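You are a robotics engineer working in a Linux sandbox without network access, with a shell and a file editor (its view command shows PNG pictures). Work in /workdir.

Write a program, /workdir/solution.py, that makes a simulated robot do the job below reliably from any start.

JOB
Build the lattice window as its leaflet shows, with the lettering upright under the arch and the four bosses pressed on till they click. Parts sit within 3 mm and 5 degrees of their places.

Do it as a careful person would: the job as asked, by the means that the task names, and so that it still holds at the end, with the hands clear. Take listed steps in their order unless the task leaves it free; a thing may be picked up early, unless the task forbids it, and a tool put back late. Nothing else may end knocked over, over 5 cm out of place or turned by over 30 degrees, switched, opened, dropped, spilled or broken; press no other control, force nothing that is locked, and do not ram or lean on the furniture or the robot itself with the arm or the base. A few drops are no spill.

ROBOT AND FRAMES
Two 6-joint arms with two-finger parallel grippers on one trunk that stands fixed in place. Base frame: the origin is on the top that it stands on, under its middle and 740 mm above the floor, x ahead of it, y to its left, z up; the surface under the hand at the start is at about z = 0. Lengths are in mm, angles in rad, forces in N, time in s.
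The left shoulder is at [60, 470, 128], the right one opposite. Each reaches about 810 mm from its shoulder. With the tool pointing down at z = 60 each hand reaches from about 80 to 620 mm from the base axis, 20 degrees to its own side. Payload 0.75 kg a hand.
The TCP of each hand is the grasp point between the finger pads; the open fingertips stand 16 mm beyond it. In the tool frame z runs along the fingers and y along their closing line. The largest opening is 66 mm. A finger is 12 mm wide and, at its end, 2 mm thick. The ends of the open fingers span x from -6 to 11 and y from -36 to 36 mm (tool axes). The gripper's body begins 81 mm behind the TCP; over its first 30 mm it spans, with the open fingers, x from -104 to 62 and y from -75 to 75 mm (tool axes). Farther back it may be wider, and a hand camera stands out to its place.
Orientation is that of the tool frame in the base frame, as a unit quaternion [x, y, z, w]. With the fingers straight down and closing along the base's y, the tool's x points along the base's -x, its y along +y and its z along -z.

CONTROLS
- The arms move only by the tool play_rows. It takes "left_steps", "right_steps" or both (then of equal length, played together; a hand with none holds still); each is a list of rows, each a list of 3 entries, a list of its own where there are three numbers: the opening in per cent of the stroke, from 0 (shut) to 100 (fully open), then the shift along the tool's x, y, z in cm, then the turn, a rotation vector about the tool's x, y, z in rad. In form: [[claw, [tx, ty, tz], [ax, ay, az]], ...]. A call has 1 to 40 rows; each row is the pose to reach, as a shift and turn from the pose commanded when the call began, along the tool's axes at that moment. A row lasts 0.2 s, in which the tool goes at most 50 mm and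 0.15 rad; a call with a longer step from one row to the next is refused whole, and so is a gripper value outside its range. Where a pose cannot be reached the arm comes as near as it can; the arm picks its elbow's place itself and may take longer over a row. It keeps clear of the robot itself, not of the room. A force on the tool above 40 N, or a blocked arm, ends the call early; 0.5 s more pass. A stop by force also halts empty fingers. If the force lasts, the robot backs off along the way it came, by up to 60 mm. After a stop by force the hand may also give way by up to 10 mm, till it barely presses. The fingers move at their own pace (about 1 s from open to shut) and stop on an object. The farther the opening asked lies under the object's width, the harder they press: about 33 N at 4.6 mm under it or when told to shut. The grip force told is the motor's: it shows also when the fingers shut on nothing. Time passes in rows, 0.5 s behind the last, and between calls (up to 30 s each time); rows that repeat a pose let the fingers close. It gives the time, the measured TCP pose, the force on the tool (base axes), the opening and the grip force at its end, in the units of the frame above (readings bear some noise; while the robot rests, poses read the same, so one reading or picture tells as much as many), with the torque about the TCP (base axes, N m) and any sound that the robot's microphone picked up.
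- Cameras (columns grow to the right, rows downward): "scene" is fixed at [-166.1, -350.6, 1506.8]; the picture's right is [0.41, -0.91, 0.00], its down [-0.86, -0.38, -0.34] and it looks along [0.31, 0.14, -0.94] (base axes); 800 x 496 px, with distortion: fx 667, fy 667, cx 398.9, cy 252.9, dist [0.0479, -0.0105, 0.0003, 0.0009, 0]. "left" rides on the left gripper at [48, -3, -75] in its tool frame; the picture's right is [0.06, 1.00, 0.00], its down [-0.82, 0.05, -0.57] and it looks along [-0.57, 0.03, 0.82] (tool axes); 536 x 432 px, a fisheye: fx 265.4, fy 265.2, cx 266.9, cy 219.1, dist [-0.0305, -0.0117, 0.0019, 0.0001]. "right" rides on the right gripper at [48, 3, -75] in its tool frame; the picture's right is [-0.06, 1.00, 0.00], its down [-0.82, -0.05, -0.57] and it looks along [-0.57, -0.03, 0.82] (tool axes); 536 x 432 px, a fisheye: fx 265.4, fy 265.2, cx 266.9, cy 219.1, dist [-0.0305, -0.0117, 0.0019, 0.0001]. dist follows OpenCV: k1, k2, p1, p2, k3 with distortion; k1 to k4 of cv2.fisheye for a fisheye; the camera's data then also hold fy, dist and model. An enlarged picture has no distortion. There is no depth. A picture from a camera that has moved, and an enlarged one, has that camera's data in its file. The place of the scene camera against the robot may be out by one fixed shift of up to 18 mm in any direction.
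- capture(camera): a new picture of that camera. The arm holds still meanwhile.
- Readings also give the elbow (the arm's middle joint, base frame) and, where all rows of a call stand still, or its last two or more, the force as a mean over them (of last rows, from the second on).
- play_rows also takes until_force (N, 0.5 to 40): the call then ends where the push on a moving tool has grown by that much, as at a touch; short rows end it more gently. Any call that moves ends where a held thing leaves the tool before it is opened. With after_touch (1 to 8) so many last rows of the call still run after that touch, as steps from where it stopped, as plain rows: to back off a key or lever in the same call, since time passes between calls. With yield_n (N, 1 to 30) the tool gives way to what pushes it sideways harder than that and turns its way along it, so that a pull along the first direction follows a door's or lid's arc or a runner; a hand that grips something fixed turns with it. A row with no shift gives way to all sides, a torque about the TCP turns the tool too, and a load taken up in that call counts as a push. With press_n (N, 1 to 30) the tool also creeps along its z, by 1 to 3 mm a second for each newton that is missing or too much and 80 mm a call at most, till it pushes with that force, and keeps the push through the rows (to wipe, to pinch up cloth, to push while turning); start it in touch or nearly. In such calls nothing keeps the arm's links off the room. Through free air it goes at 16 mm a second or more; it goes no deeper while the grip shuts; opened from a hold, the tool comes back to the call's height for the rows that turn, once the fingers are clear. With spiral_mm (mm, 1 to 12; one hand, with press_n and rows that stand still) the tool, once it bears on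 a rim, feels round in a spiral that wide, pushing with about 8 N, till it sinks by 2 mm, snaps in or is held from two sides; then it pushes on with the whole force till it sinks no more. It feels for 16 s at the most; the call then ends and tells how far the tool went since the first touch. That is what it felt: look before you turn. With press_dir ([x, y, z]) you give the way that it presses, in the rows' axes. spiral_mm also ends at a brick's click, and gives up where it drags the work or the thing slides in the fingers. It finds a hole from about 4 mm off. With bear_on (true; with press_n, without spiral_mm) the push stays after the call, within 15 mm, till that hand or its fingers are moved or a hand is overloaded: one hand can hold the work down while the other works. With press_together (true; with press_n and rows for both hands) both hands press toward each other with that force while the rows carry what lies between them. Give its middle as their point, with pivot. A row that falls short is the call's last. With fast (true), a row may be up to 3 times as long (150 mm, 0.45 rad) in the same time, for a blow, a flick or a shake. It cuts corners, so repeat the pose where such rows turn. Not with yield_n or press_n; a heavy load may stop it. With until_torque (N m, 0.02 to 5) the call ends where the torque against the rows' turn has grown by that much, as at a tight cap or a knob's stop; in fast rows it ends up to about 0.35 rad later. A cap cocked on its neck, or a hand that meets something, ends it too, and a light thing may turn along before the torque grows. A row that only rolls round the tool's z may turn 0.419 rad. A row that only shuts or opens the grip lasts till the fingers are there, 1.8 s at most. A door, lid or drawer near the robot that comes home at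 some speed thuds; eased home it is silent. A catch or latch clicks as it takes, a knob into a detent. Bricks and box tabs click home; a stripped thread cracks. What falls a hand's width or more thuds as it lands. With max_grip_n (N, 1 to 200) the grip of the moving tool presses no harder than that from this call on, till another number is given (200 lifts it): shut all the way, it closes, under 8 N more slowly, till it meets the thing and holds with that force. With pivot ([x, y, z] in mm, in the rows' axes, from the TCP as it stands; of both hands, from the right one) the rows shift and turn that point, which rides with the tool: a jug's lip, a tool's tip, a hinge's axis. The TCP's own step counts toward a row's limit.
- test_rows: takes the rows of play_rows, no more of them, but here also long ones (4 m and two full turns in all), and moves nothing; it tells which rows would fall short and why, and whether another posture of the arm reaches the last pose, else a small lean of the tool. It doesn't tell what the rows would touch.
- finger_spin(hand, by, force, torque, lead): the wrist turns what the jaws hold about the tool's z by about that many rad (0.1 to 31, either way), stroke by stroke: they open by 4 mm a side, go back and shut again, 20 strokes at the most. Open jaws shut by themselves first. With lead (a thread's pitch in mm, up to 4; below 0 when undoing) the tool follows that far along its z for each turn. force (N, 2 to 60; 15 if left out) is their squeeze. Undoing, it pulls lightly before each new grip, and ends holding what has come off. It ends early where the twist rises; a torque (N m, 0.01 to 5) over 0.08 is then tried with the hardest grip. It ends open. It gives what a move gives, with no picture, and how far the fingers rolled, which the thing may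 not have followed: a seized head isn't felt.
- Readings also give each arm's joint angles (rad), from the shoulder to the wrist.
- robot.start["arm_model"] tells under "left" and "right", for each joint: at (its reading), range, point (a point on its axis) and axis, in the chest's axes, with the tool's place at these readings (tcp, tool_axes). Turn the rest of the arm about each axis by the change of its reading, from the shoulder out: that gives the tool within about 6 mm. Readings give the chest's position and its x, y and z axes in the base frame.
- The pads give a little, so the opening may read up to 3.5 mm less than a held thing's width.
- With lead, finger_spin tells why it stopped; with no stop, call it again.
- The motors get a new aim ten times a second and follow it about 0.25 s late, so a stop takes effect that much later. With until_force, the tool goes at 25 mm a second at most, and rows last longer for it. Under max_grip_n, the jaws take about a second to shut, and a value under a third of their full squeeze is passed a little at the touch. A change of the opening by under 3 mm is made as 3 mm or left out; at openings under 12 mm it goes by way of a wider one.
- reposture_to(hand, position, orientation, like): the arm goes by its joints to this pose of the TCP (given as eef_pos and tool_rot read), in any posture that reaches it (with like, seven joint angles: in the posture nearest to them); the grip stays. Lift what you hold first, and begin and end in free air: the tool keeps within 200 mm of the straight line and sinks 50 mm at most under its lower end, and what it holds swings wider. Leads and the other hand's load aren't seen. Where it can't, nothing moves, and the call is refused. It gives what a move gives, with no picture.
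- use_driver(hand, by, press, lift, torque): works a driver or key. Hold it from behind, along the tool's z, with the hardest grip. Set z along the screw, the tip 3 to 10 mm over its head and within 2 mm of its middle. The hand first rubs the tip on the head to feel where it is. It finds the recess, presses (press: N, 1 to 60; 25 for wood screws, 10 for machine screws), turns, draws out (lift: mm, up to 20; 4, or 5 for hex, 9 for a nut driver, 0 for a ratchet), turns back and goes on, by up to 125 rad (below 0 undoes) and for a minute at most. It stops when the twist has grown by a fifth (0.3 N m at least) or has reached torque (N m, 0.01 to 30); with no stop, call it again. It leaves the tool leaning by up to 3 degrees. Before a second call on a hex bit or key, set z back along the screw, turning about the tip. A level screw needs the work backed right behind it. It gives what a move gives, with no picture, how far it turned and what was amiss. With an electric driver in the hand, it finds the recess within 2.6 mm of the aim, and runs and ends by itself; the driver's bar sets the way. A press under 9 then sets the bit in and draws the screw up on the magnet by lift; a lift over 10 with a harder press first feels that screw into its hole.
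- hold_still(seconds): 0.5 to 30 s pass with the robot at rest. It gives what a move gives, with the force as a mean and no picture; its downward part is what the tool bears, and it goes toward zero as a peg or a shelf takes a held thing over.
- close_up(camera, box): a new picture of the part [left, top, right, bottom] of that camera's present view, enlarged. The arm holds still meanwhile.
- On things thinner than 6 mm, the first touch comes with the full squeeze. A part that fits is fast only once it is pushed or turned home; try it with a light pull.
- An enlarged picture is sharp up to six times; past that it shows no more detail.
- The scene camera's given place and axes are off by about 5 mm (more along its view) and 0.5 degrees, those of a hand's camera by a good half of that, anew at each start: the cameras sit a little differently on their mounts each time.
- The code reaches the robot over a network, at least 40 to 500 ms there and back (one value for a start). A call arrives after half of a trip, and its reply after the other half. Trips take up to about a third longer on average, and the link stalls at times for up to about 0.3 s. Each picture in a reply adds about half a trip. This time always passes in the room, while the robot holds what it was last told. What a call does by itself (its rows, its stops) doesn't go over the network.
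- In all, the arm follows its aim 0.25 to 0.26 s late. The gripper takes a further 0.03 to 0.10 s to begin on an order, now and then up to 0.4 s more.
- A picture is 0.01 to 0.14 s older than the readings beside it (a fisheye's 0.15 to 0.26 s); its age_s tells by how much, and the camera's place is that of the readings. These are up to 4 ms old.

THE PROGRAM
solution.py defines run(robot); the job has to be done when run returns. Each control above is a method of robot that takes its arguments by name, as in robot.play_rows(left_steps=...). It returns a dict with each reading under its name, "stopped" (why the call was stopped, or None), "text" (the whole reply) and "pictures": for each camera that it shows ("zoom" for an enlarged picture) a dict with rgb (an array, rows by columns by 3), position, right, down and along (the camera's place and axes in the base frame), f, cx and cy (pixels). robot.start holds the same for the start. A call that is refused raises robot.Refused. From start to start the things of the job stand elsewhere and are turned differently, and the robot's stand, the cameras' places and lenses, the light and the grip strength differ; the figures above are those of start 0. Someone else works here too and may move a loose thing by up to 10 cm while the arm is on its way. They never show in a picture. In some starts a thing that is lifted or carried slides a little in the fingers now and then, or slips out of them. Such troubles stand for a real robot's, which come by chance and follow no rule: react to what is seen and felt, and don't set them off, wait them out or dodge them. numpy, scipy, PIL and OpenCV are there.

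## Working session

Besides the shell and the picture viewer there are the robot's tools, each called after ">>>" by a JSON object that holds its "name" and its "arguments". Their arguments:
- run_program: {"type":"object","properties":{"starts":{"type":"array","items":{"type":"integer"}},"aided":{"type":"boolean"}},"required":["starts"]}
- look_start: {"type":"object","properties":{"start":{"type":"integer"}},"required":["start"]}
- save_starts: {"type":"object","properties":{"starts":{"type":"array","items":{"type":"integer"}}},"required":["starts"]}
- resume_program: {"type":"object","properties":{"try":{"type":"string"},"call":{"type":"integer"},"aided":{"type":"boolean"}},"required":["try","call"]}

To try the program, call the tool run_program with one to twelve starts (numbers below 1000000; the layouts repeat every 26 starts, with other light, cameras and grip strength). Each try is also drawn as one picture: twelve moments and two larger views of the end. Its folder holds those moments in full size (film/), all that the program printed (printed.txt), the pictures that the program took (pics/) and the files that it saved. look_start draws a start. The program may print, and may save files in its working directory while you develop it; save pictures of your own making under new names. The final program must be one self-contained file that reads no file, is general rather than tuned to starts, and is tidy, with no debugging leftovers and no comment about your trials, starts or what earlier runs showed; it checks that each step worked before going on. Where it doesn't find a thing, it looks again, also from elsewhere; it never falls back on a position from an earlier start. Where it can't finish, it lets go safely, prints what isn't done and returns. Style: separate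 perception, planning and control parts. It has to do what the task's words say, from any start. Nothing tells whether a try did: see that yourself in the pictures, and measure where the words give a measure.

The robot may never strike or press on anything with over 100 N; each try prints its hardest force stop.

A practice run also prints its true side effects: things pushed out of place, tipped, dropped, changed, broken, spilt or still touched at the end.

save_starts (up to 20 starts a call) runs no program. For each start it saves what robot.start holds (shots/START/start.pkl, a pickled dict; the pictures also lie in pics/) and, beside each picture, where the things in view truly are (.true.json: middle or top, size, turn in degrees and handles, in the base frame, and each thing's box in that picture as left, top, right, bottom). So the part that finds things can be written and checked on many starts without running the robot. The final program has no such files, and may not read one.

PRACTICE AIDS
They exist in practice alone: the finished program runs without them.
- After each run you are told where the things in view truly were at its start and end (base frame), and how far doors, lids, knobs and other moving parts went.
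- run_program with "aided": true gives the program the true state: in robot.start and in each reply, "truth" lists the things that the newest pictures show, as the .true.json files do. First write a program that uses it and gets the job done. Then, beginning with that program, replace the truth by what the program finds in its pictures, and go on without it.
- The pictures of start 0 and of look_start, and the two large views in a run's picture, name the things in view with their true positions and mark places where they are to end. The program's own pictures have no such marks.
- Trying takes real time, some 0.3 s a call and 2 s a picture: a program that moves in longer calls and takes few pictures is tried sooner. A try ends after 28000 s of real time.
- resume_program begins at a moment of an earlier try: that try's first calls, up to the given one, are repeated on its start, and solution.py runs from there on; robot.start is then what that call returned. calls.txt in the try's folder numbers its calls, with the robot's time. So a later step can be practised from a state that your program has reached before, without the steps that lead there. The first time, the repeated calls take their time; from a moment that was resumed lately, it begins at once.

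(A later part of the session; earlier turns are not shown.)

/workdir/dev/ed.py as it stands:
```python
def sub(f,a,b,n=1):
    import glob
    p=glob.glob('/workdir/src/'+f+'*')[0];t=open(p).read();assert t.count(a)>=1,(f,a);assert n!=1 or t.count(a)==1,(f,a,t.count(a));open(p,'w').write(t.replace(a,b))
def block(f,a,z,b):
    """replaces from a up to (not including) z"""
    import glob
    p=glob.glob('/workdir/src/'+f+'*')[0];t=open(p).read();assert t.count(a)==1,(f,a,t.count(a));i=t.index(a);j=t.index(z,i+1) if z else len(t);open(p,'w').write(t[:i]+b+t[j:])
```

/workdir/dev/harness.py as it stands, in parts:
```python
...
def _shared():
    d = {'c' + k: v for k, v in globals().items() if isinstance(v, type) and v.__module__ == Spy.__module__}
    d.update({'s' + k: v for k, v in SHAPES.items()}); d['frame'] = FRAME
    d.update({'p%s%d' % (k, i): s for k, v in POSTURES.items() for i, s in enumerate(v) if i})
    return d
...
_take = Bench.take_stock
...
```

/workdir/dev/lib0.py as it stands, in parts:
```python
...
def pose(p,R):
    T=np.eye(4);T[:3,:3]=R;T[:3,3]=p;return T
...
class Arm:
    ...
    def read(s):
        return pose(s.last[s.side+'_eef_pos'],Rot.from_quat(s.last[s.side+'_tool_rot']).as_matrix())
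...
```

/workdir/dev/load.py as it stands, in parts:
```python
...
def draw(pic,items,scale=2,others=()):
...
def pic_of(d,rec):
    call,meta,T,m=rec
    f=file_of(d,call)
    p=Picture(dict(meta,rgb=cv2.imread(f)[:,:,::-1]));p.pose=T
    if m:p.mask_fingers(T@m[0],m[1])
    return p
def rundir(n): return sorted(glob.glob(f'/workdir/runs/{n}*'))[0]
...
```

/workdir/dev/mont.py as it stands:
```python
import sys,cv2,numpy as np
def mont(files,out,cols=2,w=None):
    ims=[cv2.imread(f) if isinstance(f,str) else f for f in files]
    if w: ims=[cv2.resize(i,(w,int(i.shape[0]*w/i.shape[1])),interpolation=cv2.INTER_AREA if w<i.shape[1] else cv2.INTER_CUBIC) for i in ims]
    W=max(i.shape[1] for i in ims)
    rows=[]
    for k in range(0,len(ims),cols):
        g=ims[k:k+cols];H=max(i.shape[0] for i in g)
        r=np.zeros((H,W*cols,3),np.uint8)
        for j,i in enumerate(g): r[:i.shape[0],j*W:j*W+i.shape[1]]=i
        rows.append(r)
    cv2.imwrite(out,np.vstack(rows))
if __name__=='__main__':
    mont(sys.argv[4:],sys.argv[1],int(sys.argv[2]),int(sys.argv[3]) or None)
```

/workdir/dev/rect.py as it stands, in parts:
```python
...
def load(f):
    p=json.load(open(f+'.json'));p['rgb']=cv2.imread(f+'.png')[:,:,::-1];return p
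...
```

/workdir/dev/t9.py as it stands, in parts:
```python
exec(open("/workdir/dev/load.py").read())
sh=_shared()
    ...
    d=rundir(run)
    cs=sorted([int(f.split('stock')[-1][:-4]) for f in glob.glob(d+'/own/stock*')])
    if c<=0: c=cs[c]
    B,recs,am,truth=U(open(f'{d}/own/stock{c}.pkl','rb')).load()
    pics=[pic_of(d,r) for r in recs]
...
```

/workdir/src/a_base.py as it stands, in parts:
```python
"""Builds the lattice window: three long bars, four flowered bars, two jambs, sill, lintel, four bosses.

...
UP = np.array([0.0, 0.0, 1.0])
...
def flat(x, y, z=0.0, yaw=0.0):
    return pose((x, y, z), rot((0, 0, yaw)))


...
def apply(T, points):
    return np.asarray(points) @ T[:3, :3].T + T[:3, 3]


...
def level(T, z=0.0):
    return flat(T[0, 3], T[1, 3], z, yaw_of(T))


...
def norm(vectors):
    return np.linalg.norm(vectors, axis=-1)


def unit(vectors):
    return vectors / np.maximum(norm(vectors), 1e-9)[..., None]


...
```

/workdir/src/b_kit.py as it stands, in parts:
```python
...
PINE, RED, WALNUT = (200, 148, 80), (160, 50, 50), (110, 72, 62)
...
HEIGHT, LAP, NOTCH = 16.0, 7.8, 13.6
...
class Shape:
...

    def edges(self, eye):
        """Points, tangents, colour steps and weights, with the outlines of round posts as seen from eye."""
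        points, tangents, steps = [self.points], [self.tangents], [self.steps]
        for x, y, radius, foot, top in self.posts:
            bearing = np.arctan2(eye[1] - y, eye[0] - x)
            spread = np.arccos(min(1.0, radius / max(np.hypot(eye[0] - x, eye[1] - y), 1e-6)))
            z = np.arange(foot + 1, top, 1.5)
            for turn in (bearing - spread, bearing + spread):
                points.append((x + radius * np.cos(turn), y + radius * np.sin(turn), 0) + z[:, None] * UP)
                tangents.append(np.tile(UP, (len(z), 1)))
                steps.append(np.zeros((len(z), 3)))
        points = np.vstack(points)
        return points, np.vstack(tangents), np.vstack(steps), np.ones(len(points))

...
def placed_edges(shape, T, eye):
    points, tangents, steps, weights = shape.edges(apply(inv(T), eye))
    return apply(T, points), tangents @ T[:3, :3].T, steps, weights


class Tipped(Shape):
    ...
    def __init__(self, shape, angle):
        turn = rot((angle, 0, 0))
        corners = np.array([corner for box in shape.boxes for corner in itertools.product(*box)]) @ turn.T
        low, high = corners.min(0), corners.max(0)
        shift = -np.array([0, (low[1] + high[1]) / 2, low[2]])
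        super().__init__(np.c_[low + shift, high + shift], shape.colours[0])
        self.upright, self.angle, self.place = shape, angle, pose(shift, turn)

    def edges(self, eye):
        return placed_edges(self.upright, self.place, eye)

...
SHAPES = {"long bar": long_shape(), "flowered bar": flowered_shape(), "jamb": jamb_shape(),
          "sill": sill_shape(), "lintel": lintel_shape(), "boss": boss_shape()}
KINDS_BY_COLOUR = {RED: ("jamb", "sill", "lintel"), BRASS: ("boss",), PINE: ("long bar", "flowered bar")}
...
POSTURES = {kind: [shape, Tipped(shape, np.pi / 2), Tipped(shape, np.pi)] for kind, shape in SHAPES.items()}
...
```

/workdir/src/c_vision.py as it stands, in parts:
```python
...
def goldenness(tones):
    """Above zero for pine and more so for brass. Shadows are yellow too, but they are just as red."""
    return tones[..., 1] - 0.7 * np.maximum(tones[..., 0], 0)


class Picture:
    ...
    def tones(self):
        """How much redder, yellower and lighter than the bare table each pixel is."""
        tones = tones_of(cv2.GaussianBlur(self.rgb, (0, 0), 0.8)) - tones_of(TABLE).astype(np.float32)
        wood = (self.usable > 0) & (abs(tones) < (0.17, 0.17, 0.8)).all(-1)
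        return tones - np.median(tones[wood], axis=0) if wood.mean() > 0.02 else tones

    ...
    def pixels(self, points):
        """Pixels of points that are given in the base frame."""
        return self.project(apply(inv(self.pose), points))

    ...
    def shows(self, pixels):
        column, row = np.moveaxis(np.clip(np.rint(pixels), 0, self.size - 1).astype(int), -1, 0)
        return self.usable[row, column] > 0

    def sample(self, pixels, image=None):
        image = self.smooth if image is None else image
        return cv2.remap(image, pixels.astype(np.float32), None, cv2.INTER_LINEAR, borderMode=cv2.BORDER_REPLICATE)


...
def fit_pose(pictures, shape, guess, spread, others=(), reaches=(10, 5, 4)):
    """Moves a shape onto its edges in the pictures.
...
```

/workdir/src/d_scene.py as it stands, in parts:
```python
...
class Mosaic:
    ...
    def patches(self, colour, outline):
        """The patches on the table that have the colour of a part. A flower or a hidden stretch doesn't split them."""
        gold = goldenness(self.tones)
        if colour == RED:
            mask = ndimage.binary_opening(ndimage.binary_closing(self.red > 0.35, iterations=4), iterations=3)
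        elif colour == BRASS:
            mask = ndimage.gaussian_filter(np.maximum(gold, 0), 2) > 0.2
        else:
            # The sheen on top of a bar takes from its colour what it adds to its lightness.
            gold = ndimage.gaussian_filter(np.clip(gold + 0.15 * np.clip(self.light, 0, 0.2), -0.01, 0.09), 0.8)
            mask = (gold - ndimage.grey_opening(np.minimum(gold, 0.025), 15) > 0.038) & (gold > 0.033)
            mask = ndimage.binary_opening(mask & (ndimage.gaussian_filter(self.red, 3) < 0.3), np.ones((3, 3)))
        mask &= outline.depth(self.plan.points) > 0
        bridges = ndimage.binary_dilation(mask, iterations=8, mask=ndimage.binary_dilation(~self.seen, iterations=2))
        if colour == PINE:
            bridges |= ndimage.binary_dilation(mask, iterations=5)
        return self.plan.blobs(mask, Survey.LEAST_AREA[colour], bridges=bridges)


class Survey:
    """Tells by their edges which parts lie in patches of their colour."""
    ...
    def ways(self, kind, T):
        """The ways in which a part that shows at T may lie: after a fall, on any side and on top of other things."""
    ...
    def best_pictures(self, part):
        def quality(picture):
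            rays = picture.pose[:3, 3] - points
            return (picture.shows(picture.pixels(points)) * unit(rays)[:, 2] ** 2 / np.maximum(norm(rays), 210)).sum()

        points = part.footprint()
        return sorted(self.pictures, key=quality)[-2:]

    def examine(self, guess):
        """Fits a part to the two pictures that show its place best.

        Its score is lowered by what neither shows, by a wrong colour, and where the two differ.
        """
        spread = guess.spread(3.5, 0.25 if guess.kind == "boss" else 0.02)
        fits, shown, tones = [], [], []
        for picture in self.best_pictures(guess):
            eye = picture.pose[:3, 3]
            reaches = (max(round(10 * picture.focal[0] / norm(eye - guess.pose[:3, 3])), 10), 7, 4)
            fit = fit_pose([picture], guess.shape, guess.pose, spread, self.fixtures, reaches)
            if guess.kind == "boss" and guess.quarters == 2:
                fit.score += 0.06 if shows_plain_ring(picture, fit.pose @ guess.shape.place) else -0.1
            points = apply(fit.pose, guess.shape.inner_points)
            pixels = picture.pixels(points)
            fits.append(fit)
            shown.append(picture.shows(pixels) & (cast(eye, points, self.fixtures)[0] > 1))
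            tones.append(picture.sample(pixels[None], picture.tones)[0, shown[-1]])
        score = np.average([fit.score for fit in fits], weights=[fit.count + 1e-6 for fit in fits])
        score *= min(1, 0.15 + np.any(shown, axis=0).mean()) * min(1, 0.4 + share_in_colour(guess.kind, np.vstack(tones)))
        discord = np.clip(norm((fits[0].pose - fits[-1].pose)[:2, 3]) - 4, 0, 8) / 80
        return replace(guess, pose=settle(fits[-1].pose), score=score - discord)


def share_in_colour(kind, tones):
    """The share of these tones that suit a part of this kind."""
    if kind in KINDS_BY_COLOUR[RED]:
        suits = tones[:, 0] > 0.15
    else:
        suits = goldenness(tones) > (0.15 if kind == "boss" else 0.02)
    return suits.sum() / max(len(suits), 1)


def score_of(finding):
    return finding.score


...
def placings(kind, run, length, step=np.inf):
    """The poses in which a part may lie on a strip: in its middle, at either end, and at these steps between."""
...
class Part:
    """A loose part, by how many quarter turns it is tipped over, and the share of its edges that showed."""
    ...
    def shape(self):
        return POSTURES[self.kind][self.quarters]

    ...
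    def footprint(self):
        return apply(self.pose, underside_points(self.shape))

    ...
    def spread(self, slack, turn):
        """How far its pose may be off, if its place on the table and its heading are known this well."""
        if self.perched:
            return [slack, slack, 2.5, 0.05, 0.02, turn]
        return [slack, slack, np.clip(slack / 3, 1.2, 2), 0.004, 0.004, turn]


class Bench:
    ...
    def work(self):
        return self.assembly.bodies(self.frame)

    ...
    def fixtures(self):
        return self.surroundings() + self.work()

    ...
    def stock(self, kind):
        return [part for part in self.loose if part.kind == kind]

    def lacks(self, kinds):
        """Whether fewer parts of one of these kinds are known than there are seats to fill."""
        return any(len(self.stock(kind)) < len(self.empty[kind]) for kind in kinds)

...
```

View /workdir/dev/a.jpg

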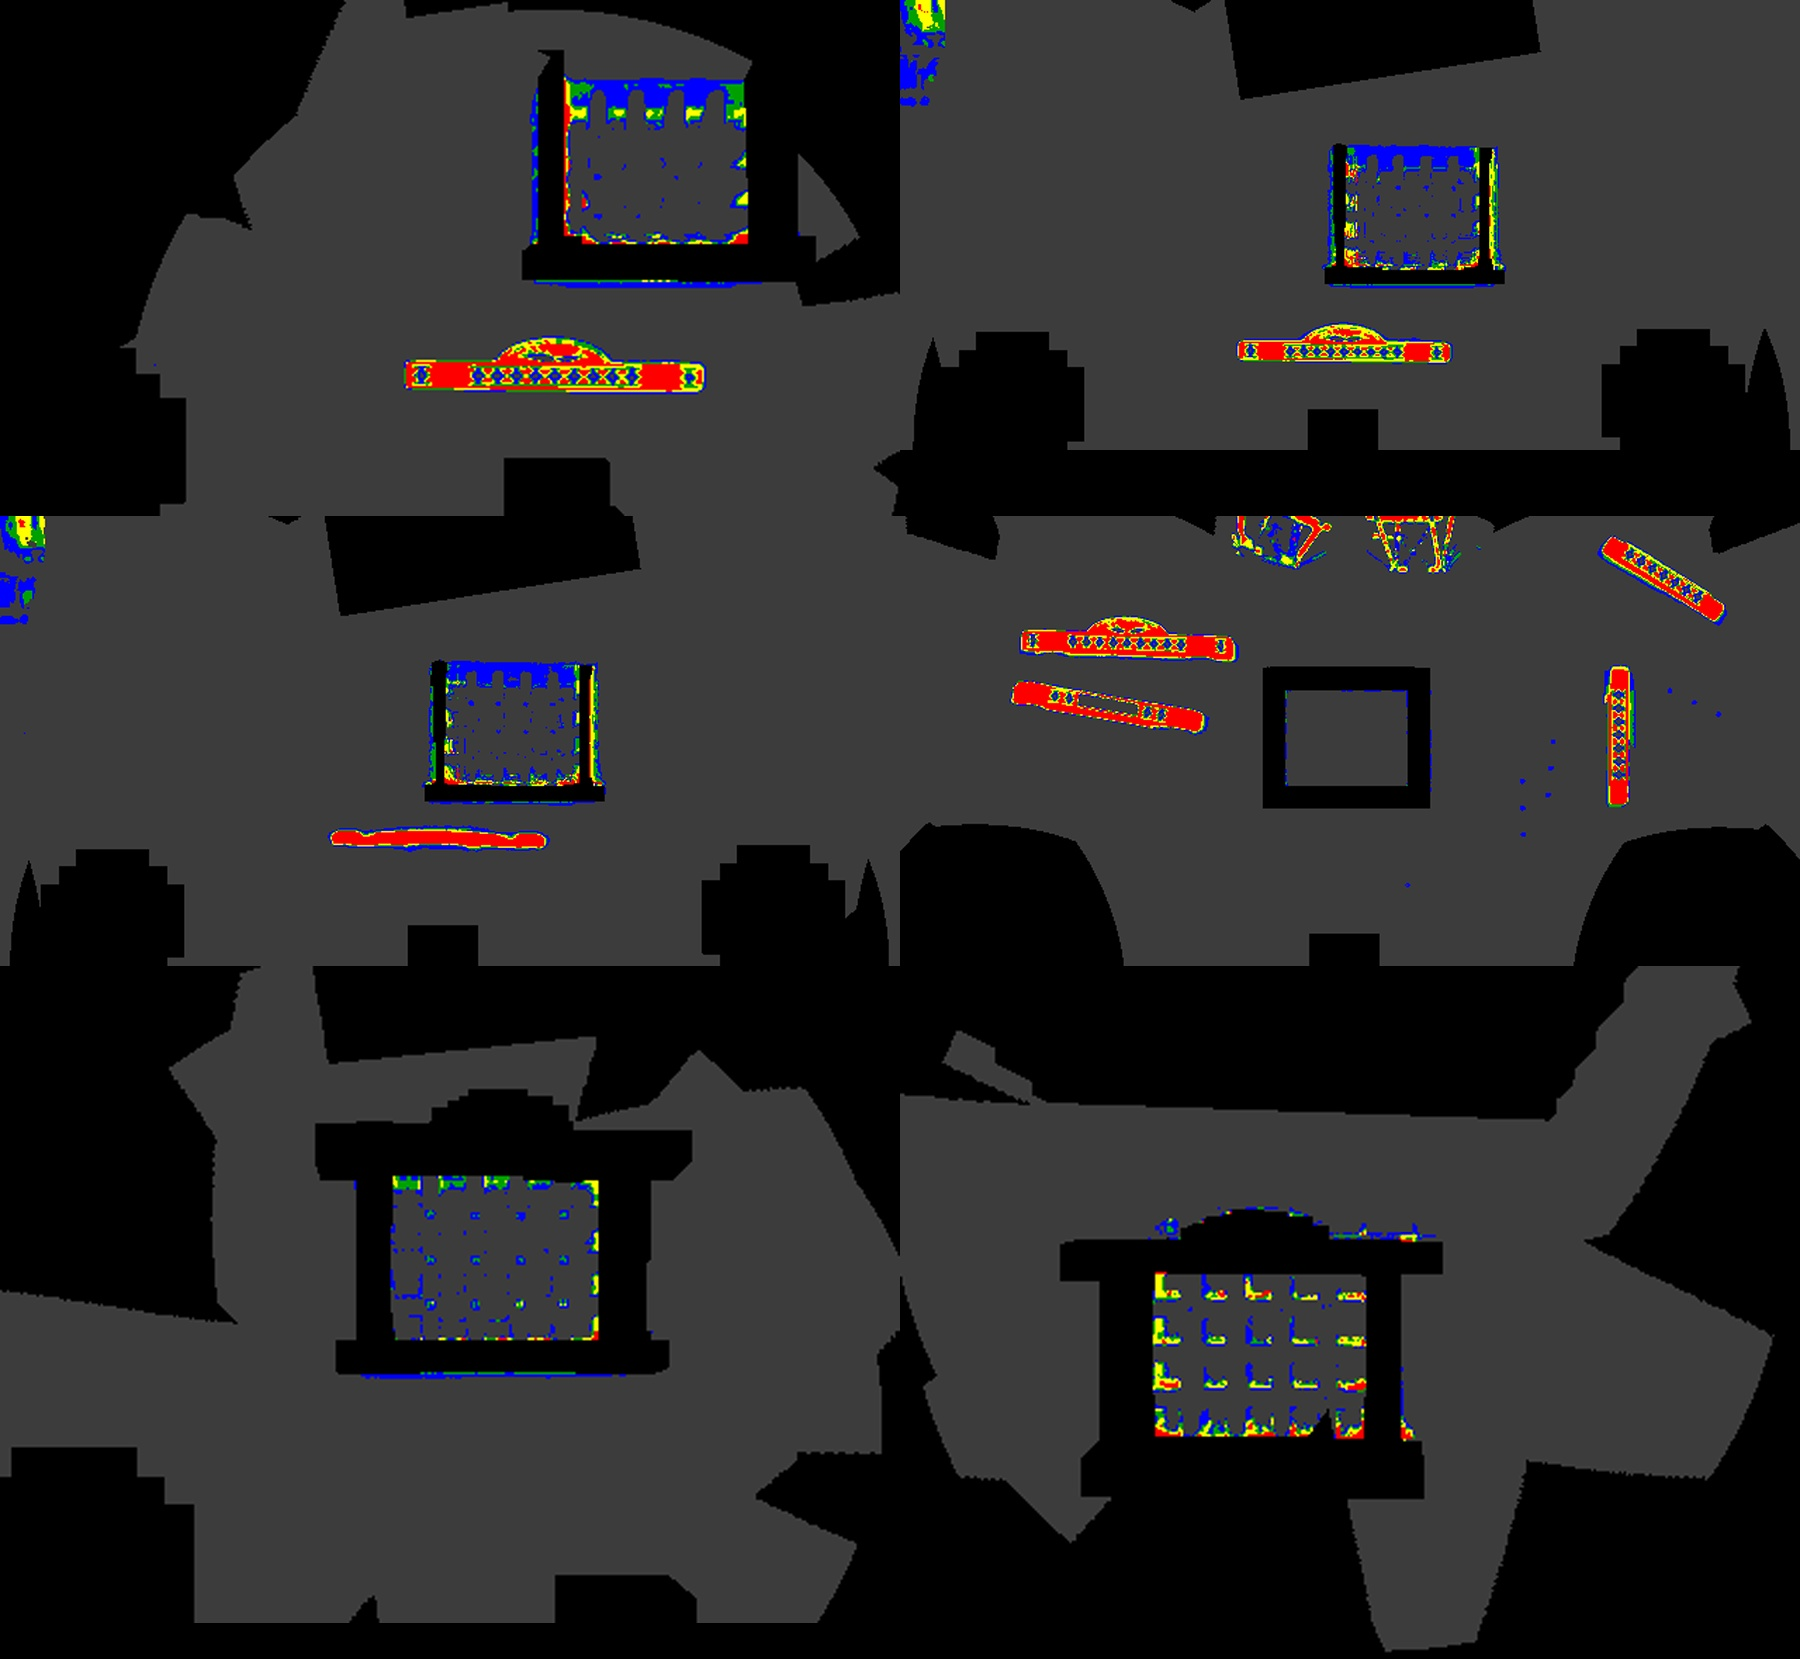

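```bash
cd /workdir && cp -r src dev/src_028 && cat > dev/p1.py <<'E'
exec(open('/workdir/dev/ed.py').read())
sub('d_scene','''            mask = ndimage.binary_opening(ndimage.binary_closing(self.red > 0.35, iterations=4), iterations=3)
''','''            # The frame's walnut is as red as that only where it is dark.
            mask = ndimage.binary_closing(self.red + 0.25 * np.minimum(self.light, -0.3) > 0.14, iterations=4)
            mask = ndimage.binary_dilation(ndimage.binary_erosion(mask, iterations=3), iterations=10, mask=mask)
''')
sub('b_kit','''        shift = -np.array([0, (low[1] + high[1]) / 2, low[2]])
''','''        shift = -np.array([0, turn[1, 2] * HEIGHT / 2, low[2]])
''')
sub('b_kit','''    def edges(self, eye):
        return placed_edges(self.upright, self.place, eye)
''','''    def edges(self, eye):
        """As those of the upright shape, less what is painted on its top if that is seen edge on."""
        points, tangents, steps, weights = placed_edges(self.upright, self.place, eye)
        shown = ~(norm(steps) > 0) | (unit(eye - points) @ self.place[:3, 2] > 0.6)
        return points[shown], tangents[shown], steps[shown], weights[shown]
''')
E
cat dev/ed.py; python3 dev/p1.py; cd dev; python3 sv.py 028_start47 704 781 841
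```

```text
def sub(f,a,b,n=1):
    import glob
    p=glob.glob('/workdir/src/'+f+'*')[0];t=open(p).read();assert t.count(a)>=1,(f,a);assert n!=1 or t.count(a)==1,(f,a,t.count(a));open(p,'w').write(t.replace(a,b))
def block(f,a,z,b):
    """replaces from a up to (not including) z"""
    import glob
    p=glob.glob('/workdir/src/'+f+'*')[0];t=open(p).read();assert t.count(a)==1,(f,a,t.count(a));i=t.index(a);j=t.index(z,i+1) if z else len(t);open(p,'w').write(t[:i]+b+t[j:])
   patch [143.78   6.83] 10360 red 0.35 yel -0.04
704   blob lintel 0 0.67 [139.12 8.17 0. ] 296.00
704 6s [('lintel', 0, 0.67, [139, 8, 0], -91)] TRUE []
   patch [144.31   7.1 ] 10388 red 0.32 yel -0.06
781   blob lintel 0 0.64 [139.49 7.76 0. ] 300.00
781 12s [('lintel', 0, 0.64, [139, 8, 0], -91)] TRUE []
   patch [180.22  12.17] 5856 red 0.54 yel -0.16
841   blob lintel 1 0.66 [180.18 16.03 0. ] 308.23
841 8s [('lintel', 1, 0.66, [180, 16, 0], -91)] TRUE []
```

View /workdir/dev/a.jpg

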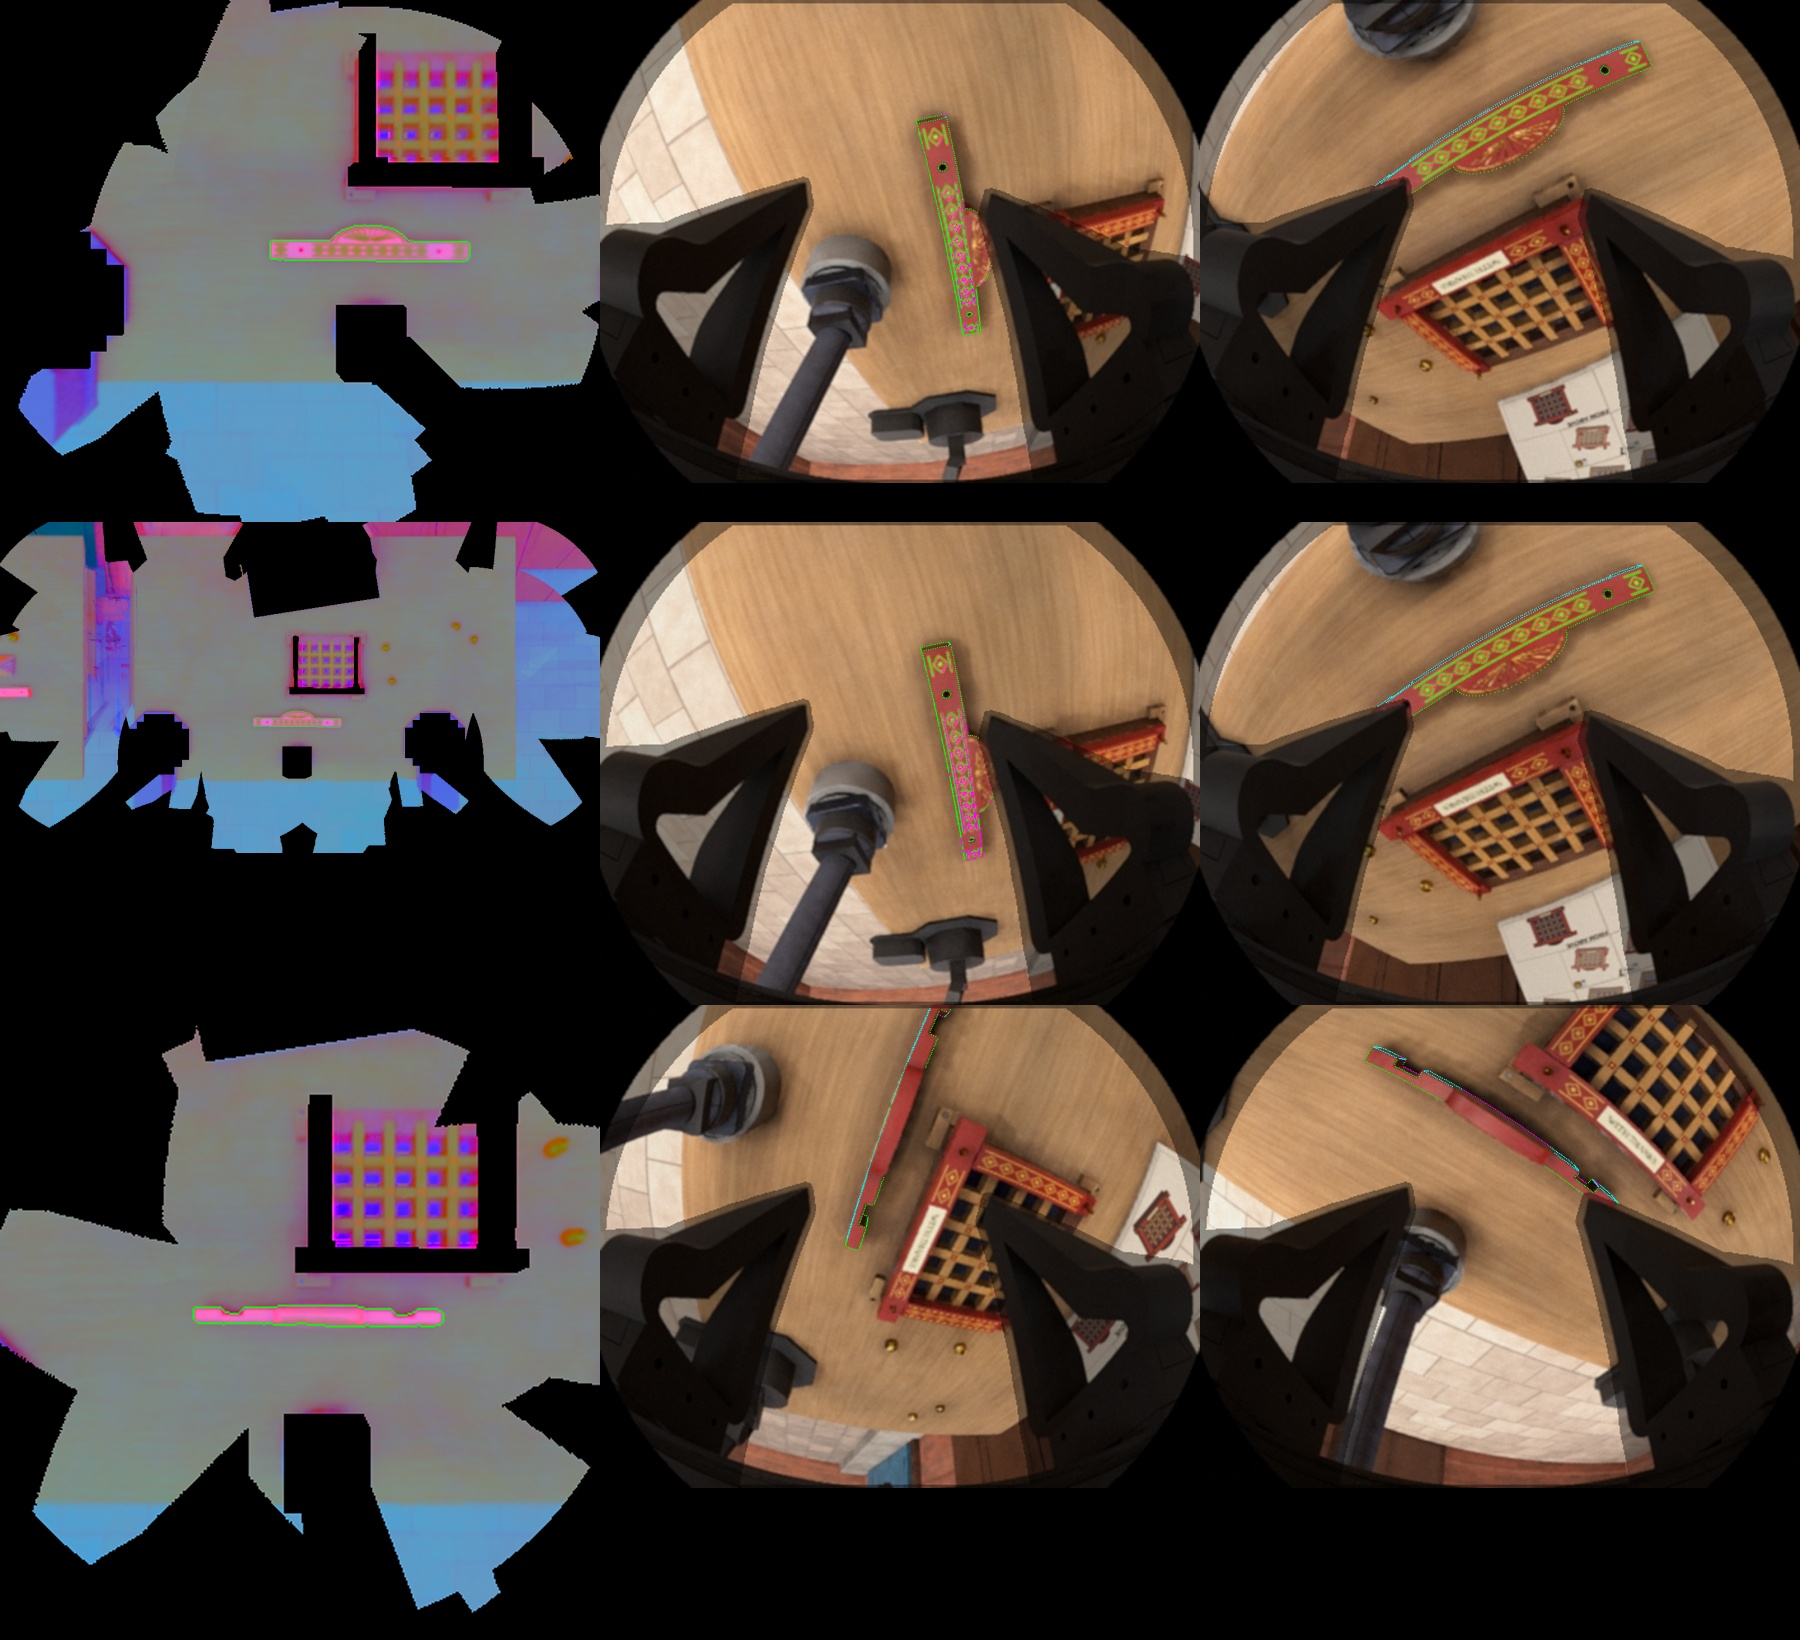

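```bash
cd /workdir/dev && cat > t10.py <<'E'
exec(open("/workdir/dev/load.py").read())
sh=_shared()
class U(pickle.Unpickler):
    def persistent_load(s,k): return sh[k]
n=0
for d in sorted(glob.glob('/workdir/runs/02[1-8]*')):
  for c in sorted([int(f.split('stock')[-1][:-4]) for f in glob.glob(d+'/own/stock*')]):
    try: B,recs,am,truth=U(open(f'{d}/own/stock{c}.pkl','rb')).load()
    except Exception as e: print(d,c,e);continue
    if not B.lacks(KINDS_BY_COLOUR[RED]): continue
    n+=1
    if n%2!=int(sys.argv[1]): continue
    pics=[pic_of(d,r) for r in recs]
    have=[p.pose for p in B.loose]+[T for _,T in B.work()[1:]]
    for k in ('boss','long bar','flowered bar'): B.empty[k]=[]
    need=sum(len(B.empty[k])-len(B.stock(k)) for k in KINDS_BY_COLOUR[RED])
    t=time.time();found=_take(B,pics,True)
    S=Survey(pics,B.fixtures(),[],[[]]);out=[]
    for p in found:
        sds=[]
        for pic in S.best_pictures(p):
            px=pic.pixels(apply(p.pose,p.shape.inner_points));tn=pic.sample(px[None],pic.tones)[0,pic.shows(px)]
            r=tn[:,0]-tn[:,1]
            sds.append(round(float((r>0.72*np.percentile(r,85)).mean()),2) if len(r) else None)
        alt=max((S.examine(w) for T in placings(p.kind,level(p.pose),2*p.shape.high[0]) for w in S.ways(p.kind,T) if w.quarters!=p.quarters),key=score_of)
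        out.append((p.kind,p.quarters,round(float(p.score),2),'alt',alt.quarters,round(float(alt.score),2),sds)+((p.pose[:3,3].round().astype(int).tolist(),) if am else ()))
    print(d[14:].replace('start',''),c,'%.0fs'%(time.time()-t),'need',need,str(out).replace("'",''),[(t['centre'],t['tilt']) for t in truth if am and min(norm(T[:3,3]+8*UP-t['centre']) for T in have)>(29 if 'lintel' in t['name'] else 18)],flush=True)
E
(python3 t10.py 0 > o0.txt 2>&1 &  python3 t10.py 1 > o1.txt 2>&1; wait); sort o0.txt o1.txt | tr -d ',' | cut -c1-220
```

```text
Still running in the background as job /tmp/bash_jobs.1000/b759480a537d (pid 3404).
```

```bash
cd /workdir/dev && sort o0.txt o1.txt | tr -d ',' | cut -c1-220
```

```text
021_3 1815 69s need 1 [(jamb 0 0.81 alt 2 0.77 [0.33 0.26] [325 -475 0])] [([338.0 -478.0 8.0] 0)]
021_3 1821 78s need 1 [(jamb 0 0.8 alt 2 0.52 [0.35 0.3] [325 -476 0])] [([338.0 -478.0 8.0] 0)]
021_3 1975 14s need 1 [(lintel 0 0.79 alt 2 0.64 [0.44 0.33] [120 0 0])] [([144.0 -3.0 8.0] 0)]
021_3 1986 15s need 1 [(lintel 0 0.84 alt 2 0.59 [0.4 0.46] [119 0 0])] [([144.0 -3.0 8.0] 0)]
021_3 74 196s need 4 [(sill 0 0.85 alt 2 0.74 [0.39 0.45]) (lintel 0 0.83 alt 2 0.69 [0.41 0.36]) (jamb 0 0.81 alt 2 0.76 [0.37 0.25]) (jamb 0 0.78 alt 2 0.7 [0.32 0.31])] []
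021_33 72 212s need 4 [(sill 0 0.83 alt 2 0.74 [0.34 0.41]) (lintel 0 0.8 alt 2 0.64 [0.38 0.34]) (jamb 0 0.75 alt 2 0.69 [0.35 0.32]) (jamb 0 0.74 alt 2 0.73 [0.23 0.25])] []
021_5 72 167s need 4 [(sill 0 0.87 alt 2 0.75 [0.27 0.45]) (lintel 0 0.84 alt 2 0.68 [0.31 0.39]) (jamb 0 0.75 alt 2 0.71 [0.31 0.23]) (jamb 0 0.74 alt 2 0.68 [0.37 0.28])] []
021_5 951 13s need 1 [(lintel 0 0.81 alt 2 0.66 [0.33 0.34] [417 440 0])] [([435.0 423.0 8.0] 0) ([475.0 79.0 8.0] 0) ([602.0 -223.0 8.0] 0)]
021_5 957 14s need 1 [(lintel 0 0.9 alt 2 0.7 [0.47 0.46] [417 440 0])] [([435.0 423.0 8.0] 0) ([475.0 79.0 8.0] 0) ([602.0 -223.0 8.0] 0)]
021_5 977 13s need 1 [(lintel 0 0.82 alt 2 0.6 [0.29 0.34] [447 292 0])] [([465.0 276.0 8.0] 0) ([475.0 79.0 8.0] 0) ([602.0 -223.0 8.0] 0)]
021_5 983 12s need 1 [(lintel 0 0.9 alt 2 0.62 [0.48 0.53] [447 292 0])] [([465.0 276.0 8.0] 0) ([475.0 79.0 8.0] 0) ([602.0 -223.0 8.0] 0)]
021_8 74 246s need 4 [(sill 0 0.83 alt 2 0.68 [0.57 0.33]) (jamb 0 0.79 alt 2 0.76 [0.33 0.27]) (jamb 0 0.72 alt 2 0.71 [0.28 0.23]) (lintel 0 0.71 alt 2 0.62 [0.47 0.34])] []
025_37 72 160s need 4 [(jamb 0 0.87 alt 2 0.75 [0.32 0.31]) (jamb 0 0.85 alt 2 0.77 [0.23 0.36]) (sill 0 0.79 alt 2 0.63 [0.52 0.44]) (lintel 0 0.76 alt 2 0.63 [0.33 0.36])] []
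025_38 74 223s need 4 [(sill 0 0.78 alt 2 0.7 [0.36 0.24]) (jamb 0 0.78 alt 2 0.68 [0.41 0.29]) (jamb 2 0.7 alt 0 0.66 [0.29 0.29]) (lintel 0 0.66 alt 2 0.59 [0.34 0.3])] []
025_39 72 181s need 4 [(sill 0 0.89 alt 2 0.8 [0.42 0.25]) (lintel 0 0.81 alt 2 0.67 [0.4 0.37]) (jamb 0 0.77 alt 2 0.77 [0.44 0.26]) (jamb 0 0.71 alt 2 0.63 [0.25 0.3])] []
025_40 393 80s need 1 [(jamb 0 0.85 alt 2 0.75 [0.39 0.3] [315 -482 0])] []
025_40 399 74s need 1 [(jamb 0 0.84 alt 2 0.7 [0.32 0.29] [315 -483 0])] []
025_40 72 291s need 4 [(jamb 0 0.83 alt 2 0.76 [0.25 0.39]) (jamb 0 0.83 alt 2 0.76 [0.36 0.31]) (lintel 0 0.66 alt 2 0.65 [0.25 0.34])] []
025_41 72 222s need 4 [(jamb 0 0.79 alt 2 0.67 [0.28 0.38]) (jamb 0 0.75 alt 2 0.72 [0.35 0.22]) (sill 0 0.73 alt 2 0.67 [0.44 0.39]) (lintel 0 0.66 alt 2 0.65 [0.26 0.29])] []
```

```bash
kill -- -$(cat /tmp/bash_jobs.1000/b759480a537d/pid); cd /workdir && cat > dev/p1.py <<'E'
exec(open('/workdir/dev/ed.py').read())
sub('d_scene','''        score *= min(1, 0.15 + np.any(shown, axis=0).mean()) * min(1, 0.4 + share_in_colour(guess.kind, np.vstack(tones)))
''','''        score *= min(1, 0.15 + np.any(shown, axis=0).mean()) * min(1, 0.4 + share_in_colour(guess, np.vstack(tones)))
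''')
block('d_scene','def share_in_colour','def score_of','''def share_in_colour(part, tones):
    """The share of these tones that suit the part. A red part that has tipped over shows an even red, and no gold."""
    if not len(tones):
        return 0
    if part.kind not in KINDS_BY_COLOUR[RED]:
        return np.mean(goldenness(tones) > (0.15 if part.kind == "boss" else 0.02))
    crimson = tones[:, 0] - tones[:, 1]
    evenness = np.mean(crimson > 0.72 * np.percentile(crimson, 85)) ** 2 if part.quarters else 1
    return min(np.mean(tones[:, 0] > 0.15), evenness)


''')
E
python3 dev/p1.py; cd dev; cat > t10.py <<'E'
exec(open("/workdir/dev/load.py").read())
sh=_shared()
class U(pickle.Unpickler):
    def persistent_load(s,k): return sh[k]
n=0
for d in sorted(sum((glob.glob('/workdir/runs/%s*'%a) for a in sys.argv[2:]),[])):
  for c in sorted([int(f.split('stock')[-1][:-4]) for f in glob.glob(d+'/own/stock*')]):
    try: B,recs,am,truth=U(open(f'{d}/own/stock{c}.pkl','rb')).load()
    except Exception as e: print(d,c,e);continue
    if not am: continue
    n+=1
    if n%2!=int(sys.argv[1]): continue
    pics=[pic_of(d,r) for r in recs]
    have=[p.pose for p in B.loose]+[T for _,T in B.work()[1:]]
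    need=sum(len(B.empty[k])-len(B.stock(k)) for k in SHAPES)
    t=time.time();found=_take(B,pics,True)
    S=Survey(pics,B.fixtures(),[],[[]]);out=[]
    for p in found:
        tn=[]
        for pic in S.best_pictures(p):
            px=pic.pixels(apply(p.pose,p.shape.inner_points));tn.append(pic.sample(px[None],pic.tones)[0,pic.shows(px)])
        alt=max((S.examine(w) for T in placings(p.kind,level(p.pose),2*p.shape.high[0]) for w in S.ways(p.kind,T) if w.quarters!=p.quarters),key=score_of)
        out.append((p.kind[:4],p.quarters,round(float(p.score),2),'alt',alt.quarters,round(float(alt.score),2),'col',round(float(share_in_colour(p,np.vstack(tn))),2),p.pose[:3,3].round().astype(int).tolist()))
    print(d[14:].replace('start',''),'%4d'%c,'%.0fs'%(time.time()-t),'need',need,str(out).replace("'",''),[(t['centre'],t['tilt']) for t in truth if am and min(norm(T[:3,3]+8*UP-t['centre']) for T in have)>(29 if 'lintel' in t['name'] else 18)] or '',flush=True)
E
(timeout 560 python3 t10.py 0 025 027 028 > o0.txt 2>&1 & timeout 560 python3 t10.py 1 025 027 028 > o1.txt 2>&1; wait); sort o0.txt o1.txt | tr -d ',' | cut -c1-220
```

```text
025_39  682 5s need 1 [(boss 0 0.72 alt 1 0.53 col 0.97 [389 -197 0])] 
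025_39  688 5s need 1 [(boss 0 0.68 alt 1 0.48 col 0.95 [388 -198 0])] 
025_40  393 76s need 1 [(jamb 0 0.85 alt 2 0.37 col 0.86 [315 -482 0])] 
025_40  399 76s need 1 [(jamb 0 0.84 alt 2 0.34 col 0.88 [315 -483 0])] 
025_41  281 14s need 1 [(flow 0 0.72 alt 2 0.54 col 0.75 [418 -303 0])] 
025_41  287 19s need 1 [(flow 0 0.82 alt 2 0.69 col 0.93 [419 -303 0])] 
025_42  264 19s need 1 [(flow 0 0.74 alt 2 0.66 col 0.89 [229 -226 0])] 
025_42  270 20s need 1 [(flow 0 0.83 alt 2 0.67 col 0.95 [230 -226 0])] 
025_42  674 6s need 1 [(boss 0 0.76 alt 1 0.58 col 0.99 [536 -303 0])] 
025_42  680 5s need 1 [(boss 0 0.75 alt 1 0.51 col 0.98 [536 -302 0])] 
027_38  115 15s need 1 [(long 2 0.69 alt 0 0.53 col 1.0 [130 65 0])] 
027_38  124 83s need 1 [(long 2 0.69 alt 0 0.56 col 1.0 [130 65 0])] 
027_38  148 87s need 1 [(long 2 0.72 alt 0 0.53 col 1.0 [134 -31 0])] 
027_38  160 29s need 1 [(long 2 0.72 alt 0 0.53 col 1.0 [134 -31 0])] 
027_38  222 37s need 1 [(long 1 0.69 alt 2 0.5 col 1.0 [127 -14 0])] 
027_38  231 48s need 1 [(long 1 0.7 alt 2 0.52 col 1.0 [127 -14 0])] 
027_38  294 75s need 1 [(long 0 0.67 alt 2 0.6 col 1.0 [135 26 0])] 
027_38  303 86s need 1 [(long 0 0.65 alt 2 0.62 col 1.0 [136 26 0])] 
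027_38  476 26s need 1 [(flow 0 0.76 alt 2 0.58 col 0.95 [238 -264 0])] 
027_38  482 30s need 1 [(flow 0 0.77 alt 2 0.55 col 0.88 [237 -264 0])] 
027_38 1000 6s need 1 [(boss 0 0.77 alt 1 0.55 col 0.91 [398 103 0])] 
027_38 1006 5s need 1 [(boss 0 0.7 alt 1 0.5 col 0.91 [398 102 0])] 
027_41  121 78s need 1 [] 
027_41  186 55s need 1 [(long 0 0.54 alt 2 0.46 col 0.51 [47 219 0])] 
027_41  195 64s need 1 [(long 0 0.57 alt 2 0.48 col 0.99 [46 220 0])] 
027_46  344 16s need 1 [(flow 1 0.73 alt 2 0.5 col 0.92 [90 -91 0])] 
027_46  353 16s need 1 [(flow 1 0.67 alt 2 0.46 col 0.85 [89 -90 0])] 
027_46  409 21s need 1 [(flow 0 0.71 alt 2 0.59 col 0.93 [177 24 0])] 
027_46  418 31s need 1 [(flow 0 0.69 alt 2 0.56 col 0.94 [176 24 0])] 
027_46  506 53s need 1 [(jamb 0 0.73 alt 2 0.35 col 0.98 [556 -444 0])] 
```

```bash
cd /workdir/dev && cat > t11.py <<'E'
exec(open("/workdir/dev/load.py").read())
sh=_shared()
class U(pickle.Unpickler):
    def persistent_load(s,k): return sh[k]
ims=[]
def crop(pic,p,im,sc):
    px=pic.pixels(p.footprint())*sc;c=px.mean(0).astype(int);h=110*sc
    im=cv2.copyMakeBorder(im,h,h,h,h,0);return im[c[1]:c[1]+2*h,c[0]:c[0]+2*h]
for run,c in [('027_start41',195),('027_start38',303)]:
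    d=rundir(run)
    B,recs,am,truth=U(open(f'{d}/own/stock{c}.pkl','rb')).load()
    pics=[pic_of(d,r) for r in recs]
    l=[l for l in open(d+'/notes.txt') if l.startswith(f'{c} ') and 'FOUND' in l][0]
    k,q,_,xyz,yaw=eval(l.split('FOUND')[1])[0]
    S=Survey(pics,B.fixtures(),[],[[]])
    p=S.examine(Part(k,flat(*xyz,np.radians(yaw)),q));print(p.score,[(x.call,x.pose[2,3].round()) for x in S.best_pictures(p)])
    for pic in S.best_pictures(p):
        ims.append(crop(pic,p,draw(pic,[],3),3));ims.append(crop(pic,p,draw(pic,[(p.shape,p.pose)],3),3))
    for pic in pics[-3:]:
        print(pic.call,[(lambda f:(round(f.score,2),round(f.count)))(fit_pose([pic],s,p.pose,p.spread(3.5,.02),B.fixtures(),(12,7,4))) for s in POSTURES[k]])
mont(ims,'/workdir/dev/a.jpg',4,480)
E
python3 t11.py
```

```text
0.5701821253037701 [(0, np.float64(265.0)), (0, np.float64(265.0))]
0 [(np.float64(0.6), 287), (np.float64(0.32), 186), (np.float64(0.58), 274)]
0 [(np.float64(0.51), 226), (np.float64(0.42), 331), (np.float64(0.45), 194)]
0 [(np.float64(0.65), 178), (np.float64(0.45), 177), (np.float64(0.53), 146)]
0.6297637986109705 [(0, np.float64(263.0)), (0, np.float64(261.0))]
0 [(np.float64(0.59), 182), (np.float64(0.38), 200), (np.float64(0.5), 150)]
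0 [(np.float64(0.64), 372), (np.float64(0.4), 245), (np.float64(0.65), 341)]
0 [(np.float64(0.67), 178), (np.float64(0.47), 170), (np.float64(0.56), 151)]
```

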